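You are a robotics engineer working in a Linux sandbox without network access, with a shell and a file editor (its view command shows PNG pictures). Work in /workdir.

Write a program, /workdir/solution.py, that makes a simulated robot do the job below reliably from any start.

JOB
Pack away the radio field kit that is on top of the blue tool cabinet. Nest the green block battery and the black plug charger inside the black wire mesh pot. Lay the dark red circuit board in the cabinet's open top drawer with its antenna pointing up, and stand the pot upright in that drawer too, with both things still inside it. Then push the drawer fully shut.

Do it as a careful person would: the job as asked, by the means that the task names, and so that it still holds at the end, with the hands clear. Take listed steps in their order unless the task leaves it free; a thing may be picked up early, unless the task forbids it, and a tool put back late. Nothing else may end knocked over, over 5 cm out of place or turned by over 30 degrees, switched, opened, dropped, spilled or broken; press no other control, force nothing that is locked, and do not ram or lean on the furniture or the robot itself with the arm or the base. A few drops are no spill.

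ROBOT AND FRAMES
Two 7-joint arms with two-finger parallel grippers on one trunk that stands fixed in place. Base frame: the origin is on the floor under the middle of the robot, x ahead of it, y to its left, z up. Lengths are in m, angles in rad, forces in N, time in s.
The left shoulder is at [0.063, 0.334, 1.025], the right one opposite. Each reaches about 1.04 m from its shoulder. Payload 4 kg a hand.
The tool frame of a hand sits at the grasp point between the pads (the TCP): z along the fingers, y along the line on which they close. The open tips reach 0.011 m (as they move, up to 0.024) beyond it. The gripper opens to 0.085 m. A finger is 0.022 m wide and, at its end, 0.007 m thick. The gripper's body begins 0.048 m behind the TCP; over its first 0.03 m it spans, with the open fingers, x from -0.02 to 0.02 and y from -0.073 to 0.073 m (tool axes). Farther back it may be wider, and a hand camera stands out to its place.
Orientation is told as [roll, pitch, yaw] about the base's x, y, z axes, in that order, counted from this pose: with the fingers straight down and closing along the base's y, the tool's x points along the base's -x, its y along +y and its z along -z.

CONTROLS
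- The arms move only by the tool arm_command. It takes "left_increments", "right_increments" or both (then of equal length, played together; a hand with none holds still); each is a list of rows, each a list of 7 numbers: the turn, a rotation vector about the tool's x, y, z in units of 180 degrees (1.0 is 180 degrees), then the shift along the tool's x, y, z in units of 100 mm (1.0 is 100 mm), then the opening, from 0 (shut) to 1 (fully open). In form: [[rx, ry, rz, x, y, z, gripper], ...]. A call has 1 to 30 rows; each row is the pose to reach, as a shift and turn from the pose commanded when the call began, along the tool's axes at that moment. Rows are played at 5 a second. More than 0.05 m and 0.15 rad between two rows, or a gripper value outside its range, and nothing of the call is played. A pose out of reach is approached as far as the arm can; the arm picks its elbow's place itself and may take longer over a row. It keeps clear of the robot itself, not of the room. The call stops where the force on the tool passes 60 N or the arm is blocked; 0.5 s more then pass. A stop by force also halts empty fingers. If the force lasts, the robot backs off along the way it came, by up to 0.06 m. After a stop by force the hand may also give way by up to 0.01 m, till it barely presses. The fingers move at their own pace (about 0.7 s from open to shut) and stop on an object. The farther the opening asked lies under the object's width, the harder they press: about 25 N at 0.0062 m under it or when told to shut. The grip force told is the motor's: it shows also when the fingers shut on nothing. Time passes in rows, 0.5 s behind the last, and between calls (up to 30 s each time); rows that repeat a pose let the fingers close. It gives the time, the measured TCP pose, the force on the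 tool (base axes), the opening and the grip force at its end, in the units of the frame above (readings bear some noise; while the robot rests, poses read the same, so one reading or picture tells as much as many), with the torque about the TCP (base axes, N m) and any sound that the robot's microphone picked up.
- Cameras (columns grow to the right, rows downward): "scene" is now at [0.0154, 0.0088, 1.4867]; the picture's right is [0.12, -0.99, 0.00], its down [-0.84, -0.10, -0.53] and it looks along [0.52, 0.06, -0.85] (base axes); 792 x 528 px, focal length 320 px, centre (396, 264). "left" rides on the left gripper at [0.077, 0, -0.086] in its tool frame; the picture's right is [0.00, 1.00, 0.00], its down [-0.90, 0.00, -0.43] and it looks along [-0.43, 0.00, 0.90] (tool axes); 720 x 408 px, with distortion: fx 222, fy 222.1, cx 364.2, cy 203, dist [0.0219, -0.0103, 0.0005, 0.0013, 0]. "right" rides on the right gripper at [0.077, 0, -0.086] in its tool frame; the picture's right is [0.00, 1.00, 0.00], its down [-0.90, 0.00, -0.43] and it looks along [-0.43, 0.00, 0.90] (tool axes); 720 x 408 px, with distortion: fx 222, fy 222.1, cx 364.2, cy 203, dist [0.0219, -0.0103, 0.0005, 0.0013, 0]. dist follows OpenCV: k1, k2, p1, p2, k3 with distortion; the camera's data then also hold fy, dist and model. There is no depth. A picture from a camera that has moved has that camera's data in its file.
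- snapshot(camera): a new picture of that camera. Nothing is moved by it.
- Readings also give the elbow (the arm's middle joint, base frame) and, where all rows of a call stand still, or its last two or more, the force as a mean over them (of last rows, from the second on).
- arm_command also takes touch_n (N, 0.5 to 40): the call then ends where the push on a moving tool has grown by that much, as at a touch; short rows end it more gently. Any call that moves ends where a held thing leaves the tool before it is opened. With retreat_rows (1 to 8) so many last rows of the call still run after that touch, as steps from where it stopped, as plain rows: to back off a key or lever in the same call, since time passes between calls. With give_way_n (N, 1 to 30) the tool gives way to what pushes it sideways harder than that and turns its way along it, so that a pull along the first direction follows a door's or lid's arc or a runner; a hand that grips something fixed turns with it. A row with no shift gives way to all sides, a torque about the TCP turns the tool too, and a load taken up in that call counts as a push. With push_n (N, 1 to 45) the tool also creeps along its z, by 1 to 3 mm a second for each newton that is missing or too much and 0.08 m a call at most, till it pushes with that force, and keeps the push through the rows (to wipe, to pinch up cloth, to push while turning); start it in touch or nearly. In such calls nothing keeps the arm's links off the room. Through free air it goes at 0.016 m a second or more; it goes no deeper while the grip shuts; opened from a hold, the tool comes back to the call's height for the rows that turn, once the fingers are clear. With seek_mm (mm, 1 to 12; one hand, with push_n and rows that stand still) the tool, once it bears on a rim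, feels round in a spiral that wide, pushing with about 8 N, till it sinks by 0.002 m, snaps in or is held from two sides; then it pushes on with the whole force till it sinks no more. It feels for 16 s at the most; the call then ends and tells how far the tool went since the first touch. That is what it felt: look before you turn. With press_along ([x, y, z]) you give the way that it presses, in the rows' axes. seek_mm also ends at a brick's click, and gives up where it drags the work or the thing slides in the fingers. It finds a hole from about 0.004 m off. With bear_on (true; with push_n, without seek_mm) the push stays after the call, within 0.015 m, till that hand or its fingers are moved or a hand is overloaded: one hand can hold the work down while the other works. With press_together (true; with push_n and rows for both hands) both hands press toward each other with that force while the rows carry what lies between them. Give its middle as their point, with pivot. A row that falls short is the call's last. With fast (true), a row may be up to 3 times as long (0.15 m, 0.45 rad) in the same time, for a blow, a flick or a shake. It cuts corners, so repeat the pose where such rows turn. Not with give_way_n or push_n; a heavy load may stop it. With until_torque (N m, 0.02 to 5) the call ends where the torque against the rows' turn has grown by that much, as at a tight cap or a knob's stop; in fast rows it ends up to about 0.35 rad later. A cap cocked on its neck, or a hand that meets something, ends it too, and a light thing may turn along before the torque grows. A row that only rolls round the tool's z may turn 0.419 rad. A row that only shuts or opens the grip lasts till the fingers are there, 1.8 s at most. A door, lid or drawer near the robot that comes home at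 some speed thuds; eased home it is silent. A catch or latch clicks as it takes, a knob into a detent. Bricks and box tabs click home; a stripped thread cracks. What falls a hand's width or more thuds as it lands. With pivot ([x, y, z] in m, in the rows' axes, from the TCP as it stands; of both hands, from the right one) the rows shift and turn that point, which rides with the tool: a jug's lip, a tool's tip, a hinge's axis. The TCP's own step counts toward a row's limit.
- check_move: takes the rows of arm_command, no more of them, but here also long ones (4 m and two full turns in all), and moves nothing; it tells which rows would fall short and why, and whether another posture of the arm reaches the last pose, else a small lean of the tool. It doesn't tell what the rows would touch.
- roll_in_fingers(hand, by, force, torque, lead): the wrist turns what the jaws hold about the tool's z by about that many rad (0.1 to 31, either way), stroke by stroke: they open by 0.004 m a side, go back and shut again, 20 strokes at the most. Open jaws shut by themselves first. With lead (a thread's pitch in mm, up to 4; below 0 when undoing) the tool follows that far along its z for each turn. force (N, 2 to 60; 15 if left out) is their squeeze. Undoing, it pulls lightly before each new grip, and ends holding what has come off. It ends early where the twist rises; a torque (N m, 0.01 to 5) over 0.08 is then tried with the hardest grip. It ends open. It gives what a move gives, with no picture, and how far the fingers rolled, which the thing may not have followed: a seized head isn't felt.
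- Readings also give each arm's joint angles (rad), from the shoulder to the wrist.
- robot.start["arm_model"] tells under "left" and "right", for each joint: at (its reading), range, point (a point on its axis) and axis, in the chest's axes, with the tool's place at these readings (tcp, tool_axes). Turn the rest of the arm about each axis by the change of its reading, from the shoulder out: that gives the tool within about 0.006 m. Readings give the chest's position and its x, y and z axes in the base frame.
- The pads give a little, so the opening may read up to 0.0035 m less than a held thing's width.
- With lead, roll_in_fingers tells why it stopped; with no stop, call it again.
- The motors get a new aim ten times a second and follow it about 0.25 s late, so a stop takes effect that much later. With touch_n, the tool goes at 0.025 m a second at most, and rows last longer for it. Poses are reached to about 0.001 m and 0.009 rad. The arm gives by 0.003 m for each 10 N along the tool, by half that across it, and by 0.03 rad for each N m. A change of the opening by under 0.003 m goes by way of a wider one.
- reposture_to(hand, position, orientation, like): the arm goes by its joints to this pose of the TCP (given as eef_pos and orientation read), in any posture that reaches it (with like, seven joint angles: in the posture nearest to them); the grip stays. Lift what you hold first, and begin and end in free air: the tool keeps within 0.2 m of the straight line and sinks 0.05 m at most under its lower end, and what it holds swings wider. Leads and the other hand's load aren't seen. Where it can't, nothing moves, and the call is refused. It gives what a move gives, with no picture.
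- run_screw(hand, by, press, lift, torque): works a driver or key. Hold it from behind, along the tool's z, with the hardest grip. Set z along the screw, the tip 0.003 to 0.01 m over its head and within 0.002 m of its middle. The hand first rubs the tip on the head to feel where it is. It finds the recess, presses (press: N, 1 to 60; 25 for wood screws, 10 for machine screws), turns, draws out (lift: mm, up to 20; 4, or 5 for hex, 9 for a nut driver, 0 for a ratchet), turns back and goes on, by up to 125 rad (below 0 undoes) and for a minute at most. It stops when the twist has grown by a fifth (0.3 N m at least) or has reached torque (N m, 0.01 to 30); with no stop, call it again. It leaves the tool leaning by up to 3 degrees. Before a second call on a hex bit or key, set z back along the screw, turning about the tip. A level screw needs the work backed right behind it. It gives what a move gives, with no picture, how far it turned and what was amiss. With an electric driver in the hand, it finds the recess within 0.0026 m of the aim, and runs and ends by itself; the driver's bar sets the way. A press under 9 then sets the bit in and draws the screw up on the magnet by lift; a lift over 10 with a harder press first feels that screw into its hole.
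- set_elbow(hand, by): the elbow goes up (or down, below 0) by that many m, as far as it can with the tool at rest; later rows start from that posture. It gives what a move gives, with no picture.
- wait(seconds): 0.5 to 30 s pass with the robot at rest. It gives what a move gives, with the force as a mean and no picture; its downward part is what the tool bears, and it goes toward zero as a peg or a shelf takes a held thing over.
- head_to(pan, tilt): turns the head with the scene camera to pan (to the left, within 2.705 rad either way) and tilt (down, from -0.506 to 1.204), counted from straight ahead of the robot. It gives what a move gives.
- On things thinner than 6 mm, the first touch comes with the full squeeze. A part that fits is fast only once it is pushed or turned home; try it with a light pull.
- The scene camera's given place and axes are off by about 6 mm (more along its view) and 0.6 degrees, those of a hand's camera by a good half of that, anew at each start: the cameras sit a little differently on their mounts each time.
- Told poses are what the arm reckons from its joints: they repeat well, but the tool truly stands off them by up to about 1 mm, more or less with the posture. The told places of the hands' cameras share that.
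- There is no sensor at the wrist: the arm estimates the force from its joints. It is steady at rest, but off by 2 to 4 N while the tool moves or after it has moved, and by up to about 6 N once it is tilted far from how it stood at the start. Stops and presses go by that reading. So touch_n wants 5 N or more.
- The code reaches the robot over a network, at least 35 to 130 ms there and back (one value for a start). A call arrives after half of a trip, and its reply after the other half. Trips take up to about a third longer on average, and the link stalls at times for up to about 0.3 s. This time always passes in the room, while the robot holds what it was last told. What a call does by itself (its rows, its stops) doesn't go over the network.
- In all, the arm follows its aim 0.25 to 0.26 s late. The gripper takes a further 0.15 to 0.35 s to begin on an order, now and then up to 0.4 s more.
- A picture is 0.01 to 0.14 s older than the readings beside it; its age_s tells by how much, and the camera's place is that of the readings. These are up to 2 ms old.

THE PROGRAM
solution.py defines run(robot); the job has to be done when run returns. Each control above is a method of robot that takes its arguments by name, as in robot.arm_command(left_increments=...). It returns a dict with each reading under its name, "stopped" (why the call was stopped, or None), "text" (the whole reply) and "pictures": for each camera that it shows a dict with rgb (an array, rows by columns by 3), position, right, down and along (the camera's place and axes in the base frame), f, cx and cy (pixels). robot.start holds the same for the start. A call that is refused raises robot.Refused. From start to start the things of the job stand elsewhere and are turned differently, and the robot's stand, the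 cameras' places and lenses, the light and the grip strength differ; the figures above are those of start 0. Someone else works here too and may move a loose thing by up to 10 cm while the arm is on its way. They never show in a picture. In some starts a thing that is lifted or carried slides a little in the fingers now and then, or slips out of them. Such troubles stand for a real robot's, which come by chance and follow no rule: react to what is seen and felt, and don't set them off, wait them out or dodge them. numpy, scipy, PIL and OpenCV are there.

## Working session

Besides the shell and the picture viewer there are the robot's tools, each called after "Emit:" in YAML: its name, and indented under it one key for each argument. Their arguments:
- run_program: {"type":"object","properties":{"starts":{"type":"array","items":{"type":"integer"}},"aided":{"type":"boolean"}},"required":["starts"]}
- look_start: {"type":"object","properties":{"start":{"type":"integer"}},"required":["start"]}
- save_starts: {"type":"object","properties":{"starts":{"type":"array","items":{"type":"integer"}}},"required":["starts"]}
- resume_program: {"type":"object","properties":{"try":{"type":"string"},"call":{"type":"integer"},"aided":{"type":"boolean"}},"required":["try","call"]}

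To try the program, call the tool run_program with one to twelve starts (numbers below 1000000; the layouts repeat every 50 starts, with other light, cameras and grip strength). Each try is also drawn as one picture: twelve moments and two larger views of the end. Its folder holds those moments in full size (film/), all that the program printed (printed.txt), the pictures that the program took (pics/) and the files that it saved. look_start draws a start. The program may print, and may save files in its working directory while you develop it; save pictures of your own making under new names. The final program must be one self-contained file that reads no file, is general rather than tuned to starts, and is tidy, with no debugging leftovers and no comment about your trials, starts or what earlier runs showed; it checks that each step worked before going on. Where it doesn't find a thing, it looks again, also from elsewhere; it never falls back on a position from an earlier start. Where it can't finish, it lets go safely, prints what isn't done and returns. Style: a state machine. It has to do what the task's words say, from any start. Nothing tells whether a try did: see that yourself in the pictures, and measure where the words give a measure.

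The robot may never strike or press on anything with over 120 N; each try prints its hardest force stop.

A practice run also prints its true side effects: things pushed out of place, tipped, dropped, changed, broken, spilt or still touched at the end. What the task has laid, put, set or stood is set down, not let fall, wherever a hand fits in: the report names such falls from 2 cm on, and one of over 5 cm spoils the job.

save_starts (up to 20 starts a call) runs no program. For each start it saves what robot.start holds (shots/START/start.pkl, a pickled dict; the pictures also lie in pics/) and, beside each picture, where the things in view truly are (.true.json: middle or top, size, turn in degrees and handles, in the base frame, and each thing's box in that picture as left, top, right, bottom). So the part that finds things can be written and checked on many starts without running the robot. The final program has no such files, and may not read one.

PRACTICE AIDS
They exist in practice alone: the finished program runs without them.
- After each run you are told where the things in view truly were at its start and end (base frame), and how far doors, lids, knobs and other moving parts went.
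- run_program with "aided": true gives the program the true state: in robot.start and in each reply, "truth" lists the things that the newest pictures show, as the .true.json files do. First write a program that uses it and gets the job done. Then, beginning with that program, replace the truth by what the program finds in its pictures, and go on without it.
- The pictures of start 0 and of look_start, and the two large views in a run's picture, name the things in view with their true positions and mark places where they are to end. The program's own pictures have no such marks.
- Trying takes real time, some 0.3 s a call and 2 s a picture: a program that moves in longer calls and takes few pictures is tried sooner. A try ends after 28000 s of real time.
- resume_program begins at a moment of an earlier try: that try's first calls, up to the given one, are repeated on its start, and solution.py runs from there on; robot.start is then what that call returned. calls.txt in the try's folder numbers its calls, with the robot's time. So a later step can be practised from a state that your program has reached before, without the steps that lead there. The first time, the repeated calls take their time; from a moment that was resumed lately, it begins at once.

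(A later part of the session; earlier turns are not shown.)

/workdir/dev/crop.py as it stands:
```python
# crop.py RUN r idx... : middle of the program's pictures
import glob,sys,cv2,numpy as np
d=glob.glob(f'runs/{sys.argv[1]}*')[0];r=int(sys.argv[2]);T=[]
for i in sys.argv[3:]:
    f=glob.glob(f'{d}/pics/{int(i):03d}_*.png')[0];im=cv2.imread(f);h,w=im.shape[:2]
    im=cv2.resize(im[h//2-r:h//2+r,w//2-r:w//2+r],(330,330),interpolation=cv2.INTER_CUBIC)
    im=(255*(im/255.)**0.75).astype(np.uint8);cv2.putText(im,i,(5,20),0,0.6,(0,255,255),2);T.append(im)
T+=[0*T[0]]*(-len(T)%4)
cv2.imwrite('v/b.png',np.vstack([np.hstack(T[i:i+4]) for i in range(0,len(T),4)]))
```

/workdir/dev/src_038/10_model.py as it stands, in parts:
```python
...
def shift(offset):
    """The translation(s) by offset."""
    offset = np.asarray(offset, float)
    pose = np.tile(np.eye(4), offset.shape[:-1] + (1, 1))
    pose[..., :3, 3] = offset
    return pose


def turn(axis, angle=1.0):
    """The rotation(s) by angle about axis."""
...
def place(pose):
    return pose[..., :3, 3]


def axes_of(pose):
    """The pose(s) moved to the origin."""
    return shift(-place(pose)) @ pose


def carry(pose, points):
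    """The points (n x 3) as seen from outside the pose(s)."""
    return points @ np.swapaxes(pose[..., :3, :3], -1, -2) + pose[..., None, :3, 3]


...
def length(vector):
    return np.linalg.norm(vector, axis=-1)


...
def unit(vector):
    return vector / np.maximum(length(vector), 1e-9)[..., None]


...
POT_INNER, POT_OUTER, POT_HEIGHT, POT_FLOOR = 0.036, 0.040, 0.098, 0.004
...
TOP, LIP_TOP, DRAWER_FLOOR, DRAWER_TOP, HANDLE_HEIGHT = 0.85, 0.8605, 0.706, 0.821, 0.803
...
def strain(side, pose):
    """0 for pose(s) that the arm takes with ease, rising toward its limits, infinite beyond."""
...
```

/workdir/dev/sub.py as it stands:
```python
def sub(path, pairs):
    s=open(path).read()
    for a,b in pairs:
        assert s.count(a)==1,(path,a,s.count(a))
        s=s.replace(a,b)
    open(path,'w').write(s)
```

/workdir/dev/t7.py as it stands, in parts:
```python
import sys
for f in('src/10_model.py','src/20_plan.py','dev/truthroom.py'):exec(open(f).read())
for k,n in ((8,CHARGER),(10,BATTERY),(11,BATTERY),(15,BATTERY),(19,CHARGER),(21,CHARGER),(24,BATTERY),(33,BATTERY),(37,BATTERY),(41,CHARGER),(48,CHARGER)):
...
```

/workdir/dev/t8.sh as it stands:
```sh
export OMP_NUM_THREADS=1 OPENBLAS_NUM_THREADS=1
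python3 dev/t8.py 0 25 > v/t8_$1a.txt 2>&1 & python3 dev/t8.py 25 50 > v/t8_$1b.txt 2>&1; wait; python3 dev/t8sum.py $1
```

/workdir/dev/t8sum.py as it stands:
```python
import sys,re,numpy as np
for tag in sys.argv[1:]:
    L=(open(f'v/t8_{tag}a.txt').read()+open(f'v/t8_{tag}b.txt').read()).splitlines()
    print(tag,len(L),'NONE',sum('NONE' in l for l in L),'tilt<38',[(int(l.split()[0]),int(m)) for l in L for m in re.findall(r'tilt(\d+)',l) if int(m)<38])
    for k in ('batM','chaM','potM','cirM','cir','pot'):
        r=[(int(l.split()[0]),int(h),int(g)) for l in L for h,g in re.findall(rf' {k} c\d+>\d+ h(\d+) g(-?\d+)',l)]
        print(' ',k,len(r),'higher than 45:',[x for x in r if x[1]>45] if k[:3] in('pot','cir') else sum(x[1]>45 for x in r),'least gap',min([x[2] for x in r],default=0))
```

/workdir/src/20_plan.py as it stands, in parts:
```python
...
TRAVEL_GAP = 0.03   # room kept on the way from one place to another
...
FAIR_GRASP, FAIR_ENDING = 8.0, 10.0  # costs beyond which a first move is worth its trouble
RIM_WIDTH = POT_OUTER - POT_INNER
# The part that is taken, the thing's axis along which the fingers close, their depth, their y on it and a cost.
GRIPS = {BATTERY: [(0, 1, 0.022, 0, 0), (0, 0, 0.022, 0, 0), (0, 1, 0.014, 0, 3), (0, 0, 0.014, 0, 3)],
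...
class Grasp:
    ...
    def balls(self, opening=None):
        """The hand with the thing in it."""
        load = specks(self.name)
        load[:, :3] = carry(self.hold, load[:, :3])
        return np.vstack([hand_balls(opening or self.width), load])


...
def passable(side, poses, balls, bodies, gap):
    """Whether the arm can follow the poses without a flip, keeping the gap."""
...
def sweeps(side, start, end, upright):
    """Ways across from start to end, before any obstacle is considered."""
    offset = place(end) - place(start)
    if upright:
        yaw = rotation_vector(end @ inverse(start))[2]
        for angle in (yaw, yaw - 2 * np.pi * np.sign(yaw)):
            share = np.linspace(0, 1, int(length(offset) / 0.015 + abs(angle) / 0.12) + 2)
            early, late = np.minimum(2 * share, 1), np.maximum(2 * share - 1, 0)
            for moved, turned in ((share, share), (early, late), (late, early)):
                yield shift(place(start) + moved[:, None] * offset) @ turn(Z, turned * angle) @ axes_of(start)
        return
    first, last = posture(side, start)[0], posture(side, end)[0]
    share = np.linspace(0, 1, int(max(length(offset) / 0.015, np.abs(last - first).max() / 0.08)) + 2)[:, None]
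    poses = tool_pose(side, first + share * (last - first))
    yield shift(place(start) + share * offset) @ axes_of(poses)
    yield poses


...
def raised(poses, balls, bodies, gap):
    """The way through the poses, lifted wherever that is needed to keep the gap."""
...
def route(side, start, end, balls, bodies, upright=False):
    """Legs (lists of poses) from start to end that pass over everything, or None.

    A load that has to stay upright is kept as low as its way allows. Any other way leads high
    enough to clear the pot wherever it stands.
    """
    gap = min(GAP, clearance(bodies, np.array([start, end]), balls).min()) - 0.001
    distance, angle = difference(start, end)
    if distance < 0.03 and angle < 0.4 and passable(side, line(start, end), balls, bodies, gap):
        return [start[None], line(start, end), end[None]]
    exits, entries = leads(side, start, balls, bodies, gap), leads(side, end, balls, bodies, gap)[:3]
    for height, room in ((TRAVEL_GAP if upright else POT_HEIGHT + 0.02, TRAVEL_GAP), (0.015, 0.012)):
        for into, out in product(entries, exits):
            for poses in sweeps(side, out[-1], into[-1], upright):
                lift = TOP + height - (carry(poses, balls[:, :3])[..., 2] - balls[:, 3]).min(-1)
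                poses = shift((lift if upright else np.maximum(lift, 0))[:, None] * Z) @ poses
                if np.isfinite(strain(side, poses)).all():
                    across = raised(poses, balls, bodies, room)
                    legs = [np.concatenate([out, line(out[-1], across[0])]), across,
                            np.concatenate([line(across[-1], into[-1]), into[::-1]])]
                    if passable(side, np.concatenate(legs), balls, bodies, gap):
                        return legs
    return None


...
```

```bash
cd /workdir && python3 dev/crop.py 038_start9003 200 33 37 62 74; grep -E '^(3|45|7|11|17|20|30|48) ' v/t8_cur?.txt | cut -d: -f2 | sed -E 's/ (bat|cha) c[^|]*\|//g'
```

```text
3 25s  potM c2>5 h130 g33 | cir c0>1 h50 g99 | pot c0>1 h50 g51 |
7 17s  cir c0>2 h130 g32 | pot c0>1 h50 g99 |
11 12s  cir c0>1 h130 g36 | pot c0>1 h50 g99 |
17 12s  cir c0>1 h50 g99 | pot c1>1 h130 g33 |
20 12s  cir c2>2 h130 g31 | pot c0>1 h50 g99 |
30 61s  cir c3>1 h112 g37 | pot c0>1 h50 g44 |
45 18s  potM c2>3 h130 g38 | cir c0>1 h50 g83 | pot c1>1 h50 g99 |
48 18s  chaM c8>2 h128 g33 | cir c3>2 h120 g30 | pot c0>1 h50 g99 |
```

View /workdir/v/b.png

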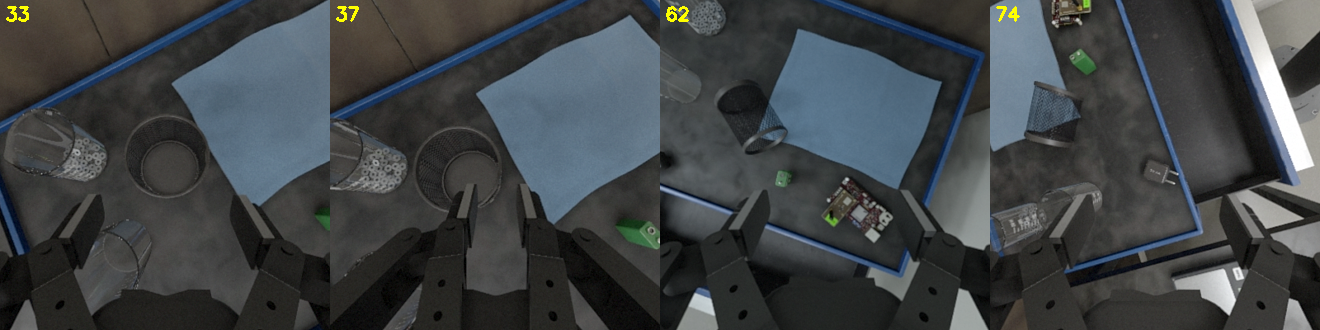

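```bash
cd /workdir && cat > /tmp/ed.py <<'E'
import sys;sys.path.insert(0,'dev')
from sub import sub
sub('src/20_plan.py',[('''        for angle in (yaw, yaw - 2 * np.pi * np.sign(yaw)):
            share = np.linspace(0, 1, int(length(offset) / 0.015 + abs(angle) / 0.12) + 2)
            early, late = np.minimum(2 * share, 1), np.maximum(2 * share - 1, 0)
            for moved, turned in ((share, share), (early, late), (late, early)):
                yield shift(place(start) + moved[:, None] * offset) @ turn(Z, turned * angle) @ axes_of(start)
        return
''','''        for angle, bow in product((yaw, yaw - 2 * np.pi * np.sign(yaw)), (0, 0.03, -0.03)):
            share = np.linspace(0, 1, int(length(offset) / 0.015 + abs(angle) / 0.12) + 2)
            early, late = np.minimum(2 * share, 1), np.maximum(2 * share - 1, 0)
            for moved, turned in ((share, share), (early, late), (late, early)):
                way = np.outer(moved, offset) + np.outer(bow * np.sin(np.pi * moved), unit(np.cross(offset, Z)))
                yield shift(place(start) + way) @ turn(Z, turned * angle) @ axes_of(start)
        return
'''),
('''    """Legs (lists of poses) from start to end that pass over everything, or None.

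    A load that has to stay upright is kept as low as its way allows. Any other way leads high
    enough to clear the pot wherever it stands.
    """''','''    """Legs (lists of poses) from start to end that keep clear of everything, or None.

    A load that has to stay upright is kept low, and passes beside things rather than over them.
    Any other way leads high enough to clear the pot wherever it stands.
    """'''),
('''    for height, room in ((TRAVEL_GAP if upright else POT_HEIGHT + 0.02, TRAVEL_GAP), (0.015, 0.012)):
        for into, out in product(entries, exits):
            for poses in sweeps(side, out[-1], into[-1], upright):
                lift = TOP + height - (carry(poses, balls[:, :3])[..., 2] - balls[:, 3]).min(-1)
                poses = shift((lift if upright else np.maximum(lift, 0))[:, None] * Z) @ poses
                if np.isfinite(strain(side, poses)).all():
                    across = raised(poses, balls, bodies, room)
''','''    for height, room, may_rise in UPRIGHT_WAYS if upright else OTHER_WAYS:
        for into, out in product(entries, exits if may_rise else exits[:2]):
            for poses in sweeps(side, out[-1], into[-1], upright):
                lift = TOP + height - (carry(poses, balls[:, :3])[..., 2] - balls[:, 3]).min(-1)
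                poses = shift((lift if upright else np.maximum(lift, 0))[:, None] * Z) @ poses
                if np.isfinite(strain(side, poses)).all() and (may_rise or passable(side, poses, balls, bodies, room)):
                    across = raised(poses, balls, bodies, room) if may_rise else poses
'''),
('''RIM_WIDTH = POT_OUTER - POT_INNER
''','''# Ways across, best first: the height over the top, the room kept all round, and whether it may rise to keep that.
UPRIGHT_WAYS = [(0.042, TRAVEL_GAP, False), (0.032, 0.015, False), (0.032, 0.015, True), (0.015, 0.012, True)]
OTHER_WAYS = [(POT_HEIGHT + 0.02, TRAVEL_GAP, True), (0.015, 0.012, True)]
RIM_WIDTH = POT_OUTER - POT_INNER
''')])
E
python3 /tmp/ed.py; awk 'length>120 {print FILENAME": "FNR}' src/*.py; sed -i 's/if x\[1\]>45\] if/if x[1]>50] if/; s/higher than 45/high/' dev/t8sum.py; sh dev/t8.sh low; grep -E '^(3|45|7|11|17|20|30|48) ' v/t8_low?.txt | cut -d: -f2 | sed -E 's/ (bat|cha) c[^|]*\|//g'; cat v/t8_cur?.txt | awk '{s+=$2} END {print s}'; cat v/t8_low?.txt | awk '{s+=$2} END {print s}'
```

```text
Still running in the background as job /tmp/bash_jobs.1000/dc7e470c6a84 (pid 12961).
```

```bash
cd /workdir; cat /tmp/bash_jobs.1000/dc7e470c6a84/stdout; cat /tmp/bash_jobs.1000/dc7e470c6a84/rc; cat dev/t8.sh; cat dev/t8.py; cat dev/t8sum.py
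```

```text
export OMP_NUM_THREADS=1 OPENBLAS_NUM_THREADS=1
python3 dev/t8.py 0 25 > v/t8_$1a.txt 2>&1 & python3 dev/t8.py 25 50 > v/t8_$1b.txt 2>&1; wait; python3 dev/t8sum.py $1
# t8.py a b : whole job; heights of the load over the mat on the way
import sys,os
S=os.environ.get('SRC','src')
for f in(S+'/10_model.py',S+'/20_plan.py','dev/truthroom.py'):exec(open(f).read())
ks=range(int(sys.argv[1]),int(sys.argv[2])) if len(sys.argv)==3 else map(int,sys.argv[1].split(','))
for k in ks:
    r=room_of(start_truth(k));out='';t=time.time()
    for n in (BATTERY,CHARGER,BOARD,POT):
        moves=Counter()
        while True:
            p=next_plan(r,n,lambda t:moves[t]<2)
            if not p: out+=' NONE';break
            g=p.grasp;P=np.concatenate(p.legs);h=lowest(g.name,P@g.hold)-TOP
            gap=clearance([b for b in r.obstacles(g.side,without=[g.name],lidded=True)[1:] if b is not r.cloth],p.legs[1],g.balls()).min()
            out+=f" {g.name[:3]}{'M'*(p.goal is top_places)} c{g.cost:.0f}>{p.cost:.0f} h{1000*h.max():.0f} g{min(1000*gap,99):.0f}"
            if p.goal is nestings and n==BATTERY: out+=f' tilt{np.degrees(np.arccos(abs((p.down@g.hold)[2,2]))):.0f} fall{1000*(lowest(n,p.down@g.hold)-0.854):.0f}'
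            out+=' |'
            if p.goal is nestings: del r.things[n];r.nested.add(n);break
            r.things[g.name]=p.down@g.hold
            if p.goal is drawer_places: break
            moves[g.name]+=1
    print(k,f'{time.time()-t:.0f}s',out,flush=True)
import sys,re,numpy as np
for tag in sys.argv[1:]:
    L=(open(f'v/t8_{tag}a.txt').read()+open(f'v/t8_{tag}b.txt').read()).splitlines()
    print(tag,len(L),'NONE',sum('NONE' in l for l in L),'tilt<38',[(int(l.split()[0]),int(m)) for l in L for m in re.findall(r'tilt(\d+)',l) if int(m)<38])
    for k in ('batM','chaM','potM','cirM','cir','pot'):
        r=[(int(l.split()[0]),int(h),int(g)) for l in L for h,g in re.findall(rf' {k} c\d+>\d+ h(\d+) g(-?\d+)',l)]
        print(' ',k,len(r),'high:',[x for x in r if x[1]>50] if k[:3] in('pot','cir') else sum(x[1]>45 for x in r),'least gap',min([x[2] for x in r],default=0))cat: /tmp/bash_jobs.1000/dc7e470c6a84/rc: No such file or directory
```

```bash
cd /workdir; diff -r dev/src_038 src; cat src/20_plan.py
```

```text
diff -r dev/src_038/20_plan.py src/20_plan.py
12a13,15
> # Ways across, best first: the height over the top, the room kept all round, and whether it may rise to keep that.
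> UPRIGHT_WAYS = [(0.042, TRAVEL_GAP, False), (0.032, 0.015, False), (0.032, 0.015, True), (0.015, 0.012, True)]
> OTHER_WAYS = [(POT_HEIGHT + 0.02, TRAVEL_GAP, True), (0.015, 0.012, True)]
117c120
<         for angle in (yaw, yaw - 2 * np.pi * np.sign(yaw)):
---
>         for angle, bow in product((yaw, yaw - 2 * np.pi * np.sign(yaw)), (0, 0.03, -0.03)):
121c124,125
<                 yield shift(place(start) + moved[:, None] * offset) @ turn(Z, turned * angle) @ axes_of(start)
---
>                 way = np.outer(moved, offset) + np.outer(bow * np.sin(np.pi * moved), unit(np.cross(offset, Z)))
>                 yield shift(place(start) + way) @ turn(Z, turned * angle) @ axes_of(start)
149c153
<     """Legs (lists of poses) from start to end that pass over everything, or None.
---
>     """Legs (lists of poses) from start to end that keep clear of everything, or None.
151,152c155,156
<     A load that has to stay upright is kept as low as its way allows. Any other way leads high
<     enough to clear the pot wherever it stands.
---
>     A load that has to stay upright is kept low, and passes beside things rather than over them.
>     Any other way leads high enough to clear the pot wherever it stands.
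159,160c163,164
<     for height, room in ((TRAVEL_GAP if upright else POT_HEIGHT + 0.02, TRAVEL_GAP), (0.015, 0.012)):
<         for into, out in product(entries, exits):
---
>     for height, room, may_rise in UPRIGHT_WAYS if upright else OTHER_WAYS:
>         for into, out in product(entries, exits if may_rise else exits[:2]):
164,165c168,169
<                 if np.isfinite(strain(side, poses)).all():
<                     across = raised(poses, balls, bodies, room)
---
>                 if np.isfinite(strain(side, poses)).all() and (may_rise or passable(side, poses, balls, bodies, room)):
>                     across = raised(poses, balls, bodies, room) if may_rise else poses


# ---------------------------------------------------------------------------- planning

TRAVEL_GAP = 0.03   # room kept on the way from one place to another
APPROACH = 0.06     # the straight last stretch toward a grasp
LET_GO = 0.005      # the fingers open by this much more than a thing's width to release it
SHALLOW = 0.012     # a grip no deeper than this keeps to the middle of the thing
DRAG = 0.05         # how far a thing that is hemmed in is dragged at a time
WELL_INSIDE = 0.19  # a small thing is best set down no farther than this to either side of the cabinet's middle
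PUSH_START = 0.025  # the fingertips begin so far before the drawer's handle
FAIR_GRASP, FAIR_ENDING = 8.0, 10.0  # costs beyond which a first move is worth its trouble
# Ways across, best first: the height over the top, the room kept all round, and whether it may rise to keep that.
UPRIGHT_WAYS = [(0.042, TRAVEL_GAP, False), (0.032, 0.015, False), (0.032, 0.015, True), (0.015, 0.012, True)]
OTHER_WAYS = [(POT_HEIGHT + 0.02, TRAVEL_GAP, True), (0.015, 0.012, True)]
RIM_WIDTH = POT_OUTER - POT_INNER
# The part that is taken, the thing's axis along which the fingers close, their depth, their y on it and a cost.
GRIPS = {BATTERY: [(0, 1, 0.022, 0, 0), (0, 0, 0.022, 0, 0), (0, 1, 0.014, 0, 3), (0, 0, 0.014, 0, 3)],
         CHARGER: [(0, 1, 0.020, 0, 0), (0, 2, 0.020, 0, 0), (0, 1, 0.0093, 0, 9)],
         BOARD: [(0, 0, 0.0055, 0.004, 0), (0, 0, 0.0055, 0.024, 3), (0, 0, 0.0055, 0.044, 5),
                 (1, 1, 0.010, 0, 2), (1, 1, 0.007, 0, 6)]}
# A slanted grasp lets a small thing hang deep into the pot and pass its rim with room to spare.
BEST_SLANT = {BATTERY: 40 * DEG, CHARGER: 45 * DEG, BOARD: 0, POT: 0}


@dataclass
class Room:
    """What is known of the workplace."""
    cabinet: np.ndarray = None
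    drawer_out: float = 0.0
    things: dict = field(default_factory=dict)   # the poses of those that are not in the pot
    nested: set = field(default_factory=set)     # the names of those that are
    stowed: set = field(default_factory=set)     # and of those that have been set down in the drawer
    beakers: list = field(default_factory=list)  # their poses
    cloth: Body = None
    failed_grasps: list = field(default_factory=list)

    def obstacles(self, side, without=(), lidded=False):
        """All that this hand has to keep clear of, with the other one parked; lidded counts the pot as solid."""
        bodies = [Body(furniture(self.drawer_out), self.cabinet), TRUNK]
        bodies += [Body(SOLIDS[BEAKER], pose) for pose in self.beakers]
        bodies += [Body([Box((-0.06, -0.07, -HAND - 0.05), (0.10, 0.07, 0.02))], pose)
                   for other, pose in PARKED.items() if other != side]
        bodies += [Body((SOLIDS if lidded else SHAPES)[name], pose)
                   for name, pose in self.things.items() if name not in without]
        return bodies + ([self.cloth] if self.cloth else [])

    def level_under(self, places):
        """The height of the mat or of the open drawer's floor under the place(s), elsewhere 0."""
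        x, y, _ = np.moveaxis((places - place(self.cabinet)) @ self.cabinet[:3, :3], -1, 0)
        on_mat = (np.abs(x) < MAT_HALF[0]) & (np.abs(y) < MAT_HALF[1])
        before = -TOP_HALF[0] - x
        in_drawer = (before > 0) & (before < self.drawer_out - PANEL_THICKNESS) & (np.abs(y) < DRAWER_HALF)
        return on_mat * TOP + in_drawer * DRAWER_FLOOR

    def settled(self, pots):
        """The pot's upright pose(s), tilted where it stands on the mat but reaches over the front lip."""
        back = place(inverse(self.cabinet) @ pots)[..., 0] + POT_OUTER
        span = back + MAT_HALF[0]
        leans = (span < 2 * POT_OUTER - 0.003) & (self.level_under(place(pots)) == TOP)
        heel = self.cabinet @ shift(back[..., None] * X + TOP * Z)
        return heel @ turn(Y, leans * np.arctan2(LIP_TOP - TOP, span)) @ inverse(heel) @ pots

    def on_cloth(self, point):
        return self.cloth is not None and self.cloth.distance(point * (1, 1, 0) + 0.5 * Z) < -0.01

    def in_drawer(self, name):
        return name in self.things and abs(lowest(name, self.things[name]) - DRAWER_FLOOR) < 0.01

    def slide_drawer(self, out):
        """Notes that the drawer, with what is in it, now is that far out."""
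        way = shift((self.drawer_out - out) * self.cabinet[:3, 0])
        self.things = {name: way @ pose if self.in_drawer(name) else pose for name, pose in self.things.items()}
        self.drawer_out = out


@dataclass
class Grasp:
    name: str
    side: str
    pose: np.ndarray      # the tool when the fingers shut
    hold: np.ndarray      # the thing in the tool frame once they have
    width: float
    opening: float        # the fingers on the way in
    cost: float

    @property
    def ready(self):
        return self.pose @ shift(-APPROACH * Z)

    def balls(self, opening=None):
        """The hand with the thing in it."""
        load = specks(self.name)
        load[:, :3] = carry(self.hold, load[:, :3])
        return np.vstack([hand_balls(opening or self.width), load])


def line(start, end, step=0.008, angle=0.06):
    """Poses from start to end, evenly spaced, both included."""
    offset, vector = place(end) - place(start), rotation_vector(inverse(start) @ end)
    count = int(max(length(offset) / step, length(vector) / angle)) + 2
    share = np.linspace(0, 1, count)
    return shift(share[:, None] * offset) @ start @ turn(vector, share)


def passable(side, poses, balls, bodies, gap):
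    """Whether the arm can follow the poses without a flip, keeping the gap."""
    if not np.isfinite(strain(side, poses[difference(poses[0], poses)[0] > 0.015])).all():
        return False
    if np.abs(np.diff(posture(side, poses)[0], axis=0)).max(initial=0) > 0.6:
        return False
    return clearance(bodies, poses, balls).min() >= gap


def sweeps(side, start, end, upright):
    """Ways across from start to end, before any obstacle is considered."""
    offset = place(end) - place(start)
    if upright:
        yaw = rotation_vector(end @ inverse(start))[2]
        for angle, bow in product((yaw, yaw - 2 * np.pi * np.sign(yaw)), (0, 0.03, -0.03)):
            share = np.linspace(0, 1, int(length(offset) / 0.015 + abs(angle) / 0.12) + 2)
            early, late = np.minimum(2 * share, 1), np.maximum(2 * share - 1, 0)
            for moved, turned in ((share, share), (early, late), (late, early)):
                way = np.outer(moved, offset) + np.outer(bow * np.sin(np.pi * moved), unit(np.cross(offset, Z)))
                yield shift(place(start) + way) @ turn(Z, turned * angle) @ axes_of(start)
        return
    first, last = posture(side, start)[0], posture(side, end)[0]
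    share = np.linspace(0, 1, int(max(length(offset) / 0.015, np.abs(last - first).max() / 0.08)) + 2)[:, None]
    poses = tool_pose(side, first + share * (last - first))
    yield shift(place(start) + share * offset) @ axes_of(poses)
    yield poses


def leads(side, pose, balls, bodies, gap):
    """Short, clear ways out from the pose: up, then back along the fingers."""
    ways = []
    for up, back in ((0, 0), (0, 0.035), (0, 0.08), (0.025, 0.035), (0.025, 0.08), (0, 0.13), (0.05, 0.08)):
        corner = shift(up * Z) @ pose
        ways.append(np.concatenate([line(pose, corner), line(corner, corner @ shift(-back * Z))]))
    return [way for way in ways if passable(side, way, balls, bodies, gap)]


def raised(poses, balls, bodies, gap):
    """The way through the poses, lifted wherever that is needed to keep the gap."""
    lifts = np.arange(0, 0.25, 0.01)
    blocked = clearance(bodies, shift(lifts[:, None, None] * Z) @ poses, balls) < gap
    need = np.pad((blocked * (lifts[:, None] + 0.01)).max(0), 1, mode="edge")
    poses = shift(np.max([need[:-2], need[1:-1], need[2:]], axis=0)[:, None] * Z) @ poses
    return np.concatenate([line(a, b, 0.02, 0.12)[:-1] for a, b in zip(poses, poses[1:])] + [poses[-1:]])


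def route(side, start, end, balls, bodies, upright=False):
    """Legs (lists of poses) from start to end that keep clear of everything, or None.

    A load that has to stay upright is kept low, and passes beside things rather than over them.
    Any other way leads high enough to clear the pot wherever it stands.
    """
    gap = min(GAP, clearance(bodies, np.array([start, end]), balls).min()) - 0.001
    distance, angle = difference(start, end)
    if distance < 0.03 and angle < 0.4 and passable(side, line(start, end), balls, bodies, gap):
        return [start[None], line(start, end), end[None]]
    exits, entries = leads(side, start, balls, bodies, gap), leads(side, end, balls, bodies, gap)[:3]
    for height, room, may_rise in UPRIGHT_WAYS if upright else OTHER_WAYS:
        for into, out in product(entries, exits if may_rise else exits[:2]):
            for poses in sweeps(side, out[-1], into[-1], upright):
                lift = TOP + height - (carry(poses, balls[:, :3])[..., 2] - balls[:, 3]).min(-1)
                poses = shift((lift if upright else np.maximum(lift, 0))[:, None] * Z) @ poses
                if np.isfinite(strain(side, poses)).all() and (may_rise or passable(side, poses, balls, bodies, room)):
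                    across = raised(poses, balls, bodies, room) if may_rise else poses
                    legs = [np.concatenate([out, line(out[-1], across[0])]), across,
                            np.concatenate([line(across[-1], into[-1]), into[::-1]])]
                    if passable(side, np.concatenate(legs), balls, bodies, gap):
                        return legs
    return None


def top_of(box, pose):
    return carry(pose, box.middle[None])[0] + np.abs(pose[2, :3]) @ box.half * Z


def grip_lines(name, pose):
    """Yields where the fingers can take the thing.

    Each is a point on its top, the closing direction, the width, how far the pads may go
    along it and below it, and a cost.
    """
    if name == POT:
        rim = carry(pose, ring(POT_OUTER - RIM_WIDTH / 2, POT_HEIGHT / 2, 18))
        for top, (depth, cost) in product(rim, [(0.026, 0), (0.017, 3)]):
            yield top, unit((top - rim.mean(0)) * (1, 1, 0)), RIM_WIDTH, -0.008, depth, cost
        return
    axes = pose[:3, :3].T
    for index, axis, depth, aside, cost in GRIPS[name]:
        part = SHAPES[name][index]
        if abs(axes[axis, 2]) < 0.5:
            top, closing = top_of(part, pose) + aside * axes[1], unit(axes[axis] * (1, 1, 0))
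            spare = max(np.abs(axes @ np.cross(closing, Z)) @ part.half - 0.012, 0)
            yield top, closing, 2 * part.half[axis], spare * (name != BOARD and depth > SHALLOW), depth, cost


def grasp_choices(name, pose):
    """Tool poses round the thing, the same as if square to it, the widths and the costs."""
    small = name in (BATTERY, CHARGER)
    leans = np.arange(-21, 22, 7) * DEG if small else [0.0]
    skews = np.arange(-40, 41, 10) * DEG if small else [0.0]
    flip, slant, lean, skew = grid([0, np.pi], np.arange(-67.5, 68, 7.5) * DEG, leans, skews)
    choices = []
    for top, closing, width, spare, depth, extra in grip_lines(name, pose):
        best = BEST_SLANT[name] if depth > SHALLOW else 0
        cost = ((np.abs(slant) - best) / (25 * DEG)) ** 2 + (lean / (5 * DEG)) ** 2 + (skew / (7 * DEG)) ** 2
        heading = turn(Z, np.arctan2(closing[1], closing[0]) - np.pi / 2)
        upright = turn(Y, -slant) @ turn(Z, flip) @ FINGERS_DOWN
        square, actual = heading @ upright, heading @ turn(Z, skew) @ turn(X, lean) @ upright
        corner = 0.008 * np.cos(slant) + 0.011 * np.abs(np.sin(slant))
        deepest = np.maximum(top[2] - depth, lowest(name, pose) + 0.0015 + (width / 2 + 0.015) * np.abs(np.sin(lean)))
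        point = top - np.outer(np.clip(slant / (45 * DEG), -1, 1) * spare, heading[:3, 0])
        point[:, 2] = deepest + corner
        pad = shift((0.008 - fingertip(width)) * Z)
        choices.append((shift(point) @ actual @ pad, shift(point) @ square @ pad, 0 * cost + width, cost + extra))
    return [np.concatenate(column) for column in zip(*choices)]


def hidden(room, side, target, tools):
    """Whether something else stands between the hand's camera and the target, for each tool pose."""
    points = target + np.linspace(0.25, 1, 8)[:, None, None] * (place(tools @ HAND_CAMERA) - target)
    bodies = [body for body in room.obstacles(side, lidded=True) if length(place(body.pose) - target) > 0.001]
    return np.min([body.distance(points).min(0) for body in bodies], axis=0) < 0.015


def grasps(room, name, sides=SIDES, like=None):
    """The reachable, unobstructed grasps of a thing, best first; like is a pose to keep near."""
    pose, found = room.things[name], []
    tools, squares, widths, plain = grasp_choices(name, pose)
    for failed in room.failed_grasps:
        distance, angle = difference(failed, tools)
        plain += 5 * ((distance < 0.02) & (angle < 25 * DEG))
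    unlike = 0 * plain if like is None else 8 * difference(like, tools)[1] + 100 * difference(like, tools)[0]
    for side, width in product(sides, np.unique(widths)):
        cost = plain + unlike + strain(side, tools) + strain(side, tools @ shift(-APPROACH * Z))
        order = np.array([i for i in np.argsort(cost) if np.isfinite(cost[i]) and widths[i] == width], int)
        if not len(order):
            continue
        shut = clearance(room.obstacles(side, without=[name]), tools[order], hand_balls(width))
        order, shut = order[shut >= GAP][:150], shut[shut >= GAP][:150]
        if not len(order):
            continue
        cost[order] += 2 * hidden(room, side, place(pose), tools[order] @ shift(-APPROACH * Z))
        way_in = tools[order] @ shift(-np.linspace(0, APPROACH, 5)[:, None, None] * Z)
        for extra, narrowness in ((0.024, 0), (0.016, 0.4), (0.010, 1.5)):
            opening = min(width + extra, FULL_OPENING)
            gap = np.minimum(clearance(room.obstacles(side), way_in, hand_balls(opening)).min(0), shut)
            total = cost[order] + narrowness + (np.maximum(0.008 - gap, 0) / 0.004) ** 2
            found += [(total[k], Grasp(name, side, tools[i], inverse(squares[i]) @ pose, width, opening,
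                                       total[k] - unlike[i])) for k, i in enumerate(order) if gap[k] >= GAP]
    return [grasp for _, grasp in sorted(found, key=lambda entry: entry[0])]


def nestings(room, grasp):
    """Ways into the pot for the held thing, best first: the tool's pose over the rim and at the release."""
    pot = place(room.things[POT])
    rim = pot[2] + POT_HEIGHT / 2
    floor = rim - POT_HEIGHT + POT_FLOOR
    outward = unit((pot - MIRROR[grasp.side][:3, :3] @ SHOULDER) * (1, 1, 0))
    yaw, slant = grid(np.arange(0, 360, 15) * DEG, np.arange(0, 46, 5) * DEG)
    tools = turn(np.cross(outward, Z), slant) @ turn(Z, yaw) @ FINGERS_DOWN
    hand = hand_balls(grasp.width + LET_GO)
    load, fingers = carry(tools @ grasp.hold, outline(grasp.name)), carry(tools, hand[:, :3])

    # Centre what goes in, then lower it until the knuckles are at the rim or the thing at the bottom.
    entering = np.concatenate([load, fingers[:, :PAD_BALLS]], axis=1)[..., :2]
    padding = np.r_[np.zeros(load.shape[1]), hand[:PAD_BALLS, 3]]
    centre = entering.mean(1)
    for step in range(2, 80):
        farthest = (length(entering - centre[:, None]) + padding).argmax(1)
        centre += (entering[np.arange(len(tools)), farthest] - centre) / step
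    spare = POT_INNER - (length(entering - centre[:, None]) + padding).max(1)
    inside = np.maximum(POT_INNER - length(fingers[..., :2] - centre[:, None]), 0)
    reach = hand[:, 3] + 0.003
    over_rim = np.where(inside < reach, np.sqrt(np.maximum(reach ** 2 - inside ** 2, 0)) - fingers[..., 2], -1)
    height = np.maximum(rim + over_rim.max(1), floor + 0.001 - load[..., 2].min(1))
    release = shift(np.c_[pot[:2] - centre, height]) @ tools
    bottom = np.minimum(load[..., 2].min(1), (fingers[..., 2] - hand[:, 3]).min(1))
    above = shift(np.c_[pot[:2] - centre, rim + TRAVEL_GAP - bottom]) @ tools

    held = release @ grasp.hold
    fall = place(held)[:, 2] - floor
    cost = (fall / 0.02 + (np.maximum(0.008 - spare, 0) / 0.003) ** 2 + (slant / (30 * DEG)) ** 2
            + strain(grasp.side, release) + strain(grasp.side, above))
    if grasp.name == BATTERY:  # let go low and aslant, it comes to lie on its side and leaves room for the charger
        tilt, drop = np.arccos(np.minimum(np.abs(held[:, 2, 2]), 1)), lowest(BATTERY, held) - floor
        cost += (np.maximum(55 * DEG - tilt, 0) / (12 * DEG)) ** 2 + (np.maximum(drop - 0.045, 0) / 0.004) ** 2
    others = room.obstacles(grasp.side, without=[grasp.name, POT])
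    cost[(clearance(others, release, hand) < GAP) | (spare < -0.002)] = np.inf
    return [(cost[i], above[i], release[i]) for i in np.argsort(cost) if np.isfinite(cost[i])]


def settings(room, grasp, spots, level, cost_of):
    """Ways to stand the held thing on one of the spots, best first: the tool's pose above and down."""
    index, yaw = grid(np.arange(len(spots)), np.arange(0, 360, 15) * DEG)
    things = resting(grasp.name, shift(spots[index]) @ turn(Z, yaw) @ levelled(grasp.pose @ grasp.hold), level)
    down = things @ inverse(grasp.hold)
    lift = TOP + TRAVEL_GAP + 0.005 - level
    above = shift(lift * Z) @ down
    cost = cost_of(things) + strain(grasp.side, down) + strain(grasp.side, above)
    cost += 0.15 * np.abs(posture(grasp.side, down)[0][:, 6] - posture(grasp.side, grasp.pose)[0][6])
    keep = np.argsort(cost)[:min(np.isfinite(cost).sum(), 500)]
    if not len(keep):
        return []
    down, above, cost = down[keep], above[keep], cost[keep]
    # Measured well above the floor, the gap tells how much room there is beside the hand and its load.
    way_down = shift(np.linspace(0.02, lift, 5)[:, None, None] * Z) @ down
    bodies, balls = room.obstacles(grasp.side, without=[grasp.name]), grasp.balls(grasp.width + 2 * LET_GO)
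    gap = np.minimum(clearance(bodies, way_down, balls).min(0), clearance(bodies, down, balls[PAD_BALLS:HAND_BALLS]))
    cost = np.where(gap < 2 * GAP, np.inf, cost + (np.maximum(0.022 - gap, 0) / 0.006) ** 2)
    return [(cost[i], above[i], down[i]) for i in np.argsort(cost) if np.isfinite(cost[i])]


def crowding(poses, spots, distance):
    return sum(np.maximum(distance - length(place(poses)[:, :2] - spot[:2]), 0) / 0.03 for spot in spots)


def drawer_places(room, grasp):
    """Ways to set the held thing into the open part of the drawer, away from what is there."""
    middle = -TOP_HALF[0] - (room.drawer_out - PANEL_THICKNESS) / 2
    x, y = grid(middle + np.linspace(-0.03, 0.03, 5), np.linspace(-0.21, 0.21, 13))
    others = [place(pose) for name, pose in room.things.items() if name != grasp.name and room.in_drawer(name)]

    def cost_of(things):
        sideways = place(inverse(room.cabinet) @ things)[:, 1]
        leaves_room = np.maximum(sideways + 0.13, 0) / 0.05 if grasp.name == BOARD else 0
        way = length(place(things @ inverse(grasp.hold)) - place(grasp.pose))
        return crowding(things, others, 0.2) + leaves_room + 3 * way

    return settings(room, grasp, carry(room.cabinet, np.c_[x, y, 0 * x]), DRAWER_FLOOR, cost_of)


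def top_places(room, grasp):
    """Ways to set the held thing on a free, handy spot at the front of the cabinet's top."""
    x, y = grid(np.linspace(-0.165, -0.125, 3), np.linspace(-0.26, 0.26, 27))
    others = [place(pose) for name, pose in room.things.items() if name != grasp.name]
    spacing = 0.28 if room.nested == {BATTERY, CHARGER} else 0.18  # a filled pot only has to be out of the way

    def cost_of(things):
        points = carry(things, outline(grasp.name))
        margin = 0.012 if grasp.name == POT else 0.025
        inside = (np.abs(carry(inverse(room.cabinet), points)[..., :2]) < MAT_HALF - margin).all((1, 2))
        if room.cloth:
            inside &= room.cloth.distance(points * (1, 1, 0) + TOP * Z).min(-1) > 0.003
        far = np.min([length((place(things) - MIRROR[side][:3, :3] @ SHOULDER)[:, :2]) for side in SIDES], axis=0)
        cost = crowding(things, others, spacing) + crowding(things, map(place, room.beakers), 0.13)
        if grasp.name != POT:
            cost += np.maximum(np.abs(place(inverse(room.cabinet) @ things)[:, 1]) - WELL_INSIDE, 0) / 0.015
        way, angle = difference(grasp.pose, things @ inverse(grasp.hold))
        return np.where(inside, cost + np.maximum(far - 0.66, 0) / 0.05 + 4 * way + 0.5 * angle, np.inf)

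    return settings(room, grasp, carry(room.cabinet, np.c_[x, y, 0 * x]), TOP, cost_of)


@dataclass
class Plan:
    """How a thing is taken, and brought to its goal: nestings, drawer_places or top_places."""
    grasp: Grasp
    goal: object
    cost: float           # of the way it ends
    legs: list            # from the grasp to the pose above the goal
    above: np.ndarray
    down: np.ndarray


def delivery(room, grasp, goal, start=None):
    """The best plan for a thing held so, or None; start is the tool's pose if it has left the place of the grasp."""
    choices = goal(room, grasp)
    if start is not None:
        choices.sort(key=lambda choice: choice[0] + difference(start, choice[1])[1])
    bodies = room.obstacles(grasp.side, without=[grasp.name], lidded=True)
    for cost, above, down in choices[:3] + choices[3:60:8]:
        legs = route(grasp.side, grasp.pose if start is None else start, above, grasp.balls(), bodies,
                     upright=grasp.name in (BOARD, POT))
        if legs:
            return Plan(grasp, goal, cost, legs, above, down)
    return None


def best_plan(room, name, goal):
    """The best of the plans that begin with clearly different grasps, or None."""
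    tried, plans = [], []
    for grasp in grasps(room, name):
        if len(tried) == 10 or (len(tried) >= 4 and plans):
            break
        if all(other.side != grasp.side or difference(other.pose, grasp.pose)[1] > 20 * DEG for other in tried):
            tried.append(grasp)
            plans += filter(None, [delivery(room, grasp, goal)])
    return min(plans, key=lambda plan: plan.grasp.cost + plan.cost, default=None)


def next_plan(room, name, may_move):
    """How to get on with a thing: straight to its goal or, where that is awkward, after a move on the top."""
    goal = drawer_places if name in (BOARD, POT) else nestings

    def awkwardness(plan):
        return max(plan.grasp.cost - FAIR_GRASP, 0) + max(plan.cost - FAIR_ENDING, 0) if plan else np.inf

    direct = best_plan(room, name, goal)
    if not awkwardness(direct):
        return direct
    aside = best_plan(room, POT, top_places) if name != POT and may_move(POT) else None
    if aside:
        moved = replace(room, things={**room.things, POT: aside.down @ aside.grasp.hold})
        if awkwardness(best_plan(moved, name, goal)) < awkwardness(direct) - 3:
            return aside
    if may_move(name) and (not direct or direct.grasp.cost > FAIR_GRASP):
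        return best_plan(room, name, top_places) or direct
    return direct


def drags(room, name):
    """Ways to drag a thing into the open under the shut fingers, best first: the hand, its pose on it and the shift."""
    pose, found = room.things[name], []
    bearing, slant, roll = grid(np.arange(-60, 61, 15) * DEG, np.arange(0, 68, 7.5) * DEG, np.arange(0, 360, 15) * DEG)
    tools = turn(Z, bearing) @ turn(Y, -slant) @ turn(Z, roll) @ FINGERS_DOWN
    tips = carry(tools, Box((-0.011, -0.007, fingertip(0)), (0.011, 0.007, fingertip(0))).points())
    tools = shift(top_of(SHAPES[name][0], pose) - tips[np.arange(len(tools)), tips[..., 2].argmin(1)]) @ tools
    others = [place(other) for other in room.beakers + list(room.things.values()) if other is not pose]
    share, back = grid(np.linspace(0.1, 1.1, 4), np.linspace(0, APPROACH, 3))  # the fingers bear ahead of its middle
    for side, way in product(SIDES, ring(DRAG, 0, 12)):
        bodies = room.obstacles(side, without=[name])
        if clearance(bodies, shift(np.outer(share, way)) @ pose, specks(name)).min() < -0.002:
            continue
        paths = shift(np.outer(share, way)[:, None]) @ tools @ shift(-np.outer(back, Z)[:, None])
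        cost = slant + strain(side, paths[[0, -3]]).sum(0) + crowding(shift([way]) @ pose, others, 0.15) + way[0] / DRAG
        keep = np.flatnonzero(np.isfinite(cost))
        keep = keep[clearance(bodies, paths[0, keep], hand_balls(0)) > GAP]
        gap = clearance(bodies, paths[:, keep], hand_balls(0)).min(0)
        cost[keep] += np.maximum(0.015 - gap, 0) / 0.004
        found += [(cost[i], side, paths[0, i], way) for i in keep[gap > GAP]]
    return [entry[1:] for entry in sorted(found, key=lambda entry: entry[0])]


def viewpoints(room, side, target, distance, best_slant, roll):
    """Tool poses from which the hand's camera looks down at the target, with their costs, best first.

    They keep near the given distance, the slant of the view and the roll of the wrist.
    """
    outward = unit((target - MIRROR[side][:3, :3] @ SHOULDER) * (1, 1, 0))
    yaw, slant, farther = grid(np.arange(0, 360, 10) * DEG, np.arange(-15, 56, 5) * DEG, [0, 0.03, 0.06])
    cameras = turn(np.cross(outward, Z), slant) @ turn(Z, yaw) @ FINGERS_DOWN
    tools = shift(target) @ cameras @ shift(-(distance + farther)[:, None] * Z) @ inverse(HAND_CAMERA)
    cost = (strain(side, tools) + ((slant - best_slant) / (12 * DEG)) ** 2 + farther / 0.03
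            + 2 * np.abs(posture(side, tools)[0][:, 6] - roll) + 6 * hidden(room, side, target, tools))
    cost[clearance(room.obstacles(side), tools, hand_balls(FULL_OPENING)) < TRAVEL_GAP] = np.inf
    return [(cost[i], tools[i]) for i in np.argsort(cost) if np.isfinite(cost[i])]


def pushes(room):
    """Ways to shut the drawer with the fingertips, best first: the hand, its pose before and with the drawer home."""
    y, flip, first, last = grid(np.linspace(-0.2, 0.2, 9), [0, np.pi], *[np.arange(-20, 51, 10) * DEG] * 2)

    def touching(slant, out):
        tools = turn(Y, -slant) @ turn(Z, flip) @ FINGERS_DOWN
        corners = carry(tools, np.array([[x, 0, fingertip(0)] for x in (-0.011, 0.011)]))
        face = np.c_[0 * y - TOP_HALF[0] - HANDLE_DEPTH - out, y, 0 * y + HANDLE_HEIGHT]
        return room.cabinet @ shift(face - corners[np.arange(len(y)), corners[..., 0].argmax(1)]) @ tools

    before, home = touching(first, room.drawer_out + PUSH_START), touching(last, 0)
    found = []
    for side in SIDES:
        cost = (strain(side, home) + strain(side, before) + (y / 0.1) ** 2
                + ((last - 30 * DEG) / (20 * DEG)) ** 2 + np.abs(last - first) / (10 * DEG))
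        gap = np.minimum(clearance(room.obstacles(side), before, hand_balls(0)),
                         clearance(replace(room, drawer_out=-0.01).obstacles(side), home, hand_balls(0)))
        found += [(cost[i], side, before[i], home[i]) for i in np.flatnonzero(np.isfinite(cost) & (gap > 2 * GAP))]
    return [entry[1:] for entry in sorted(found, key=lambda entry: entry[0])]
```

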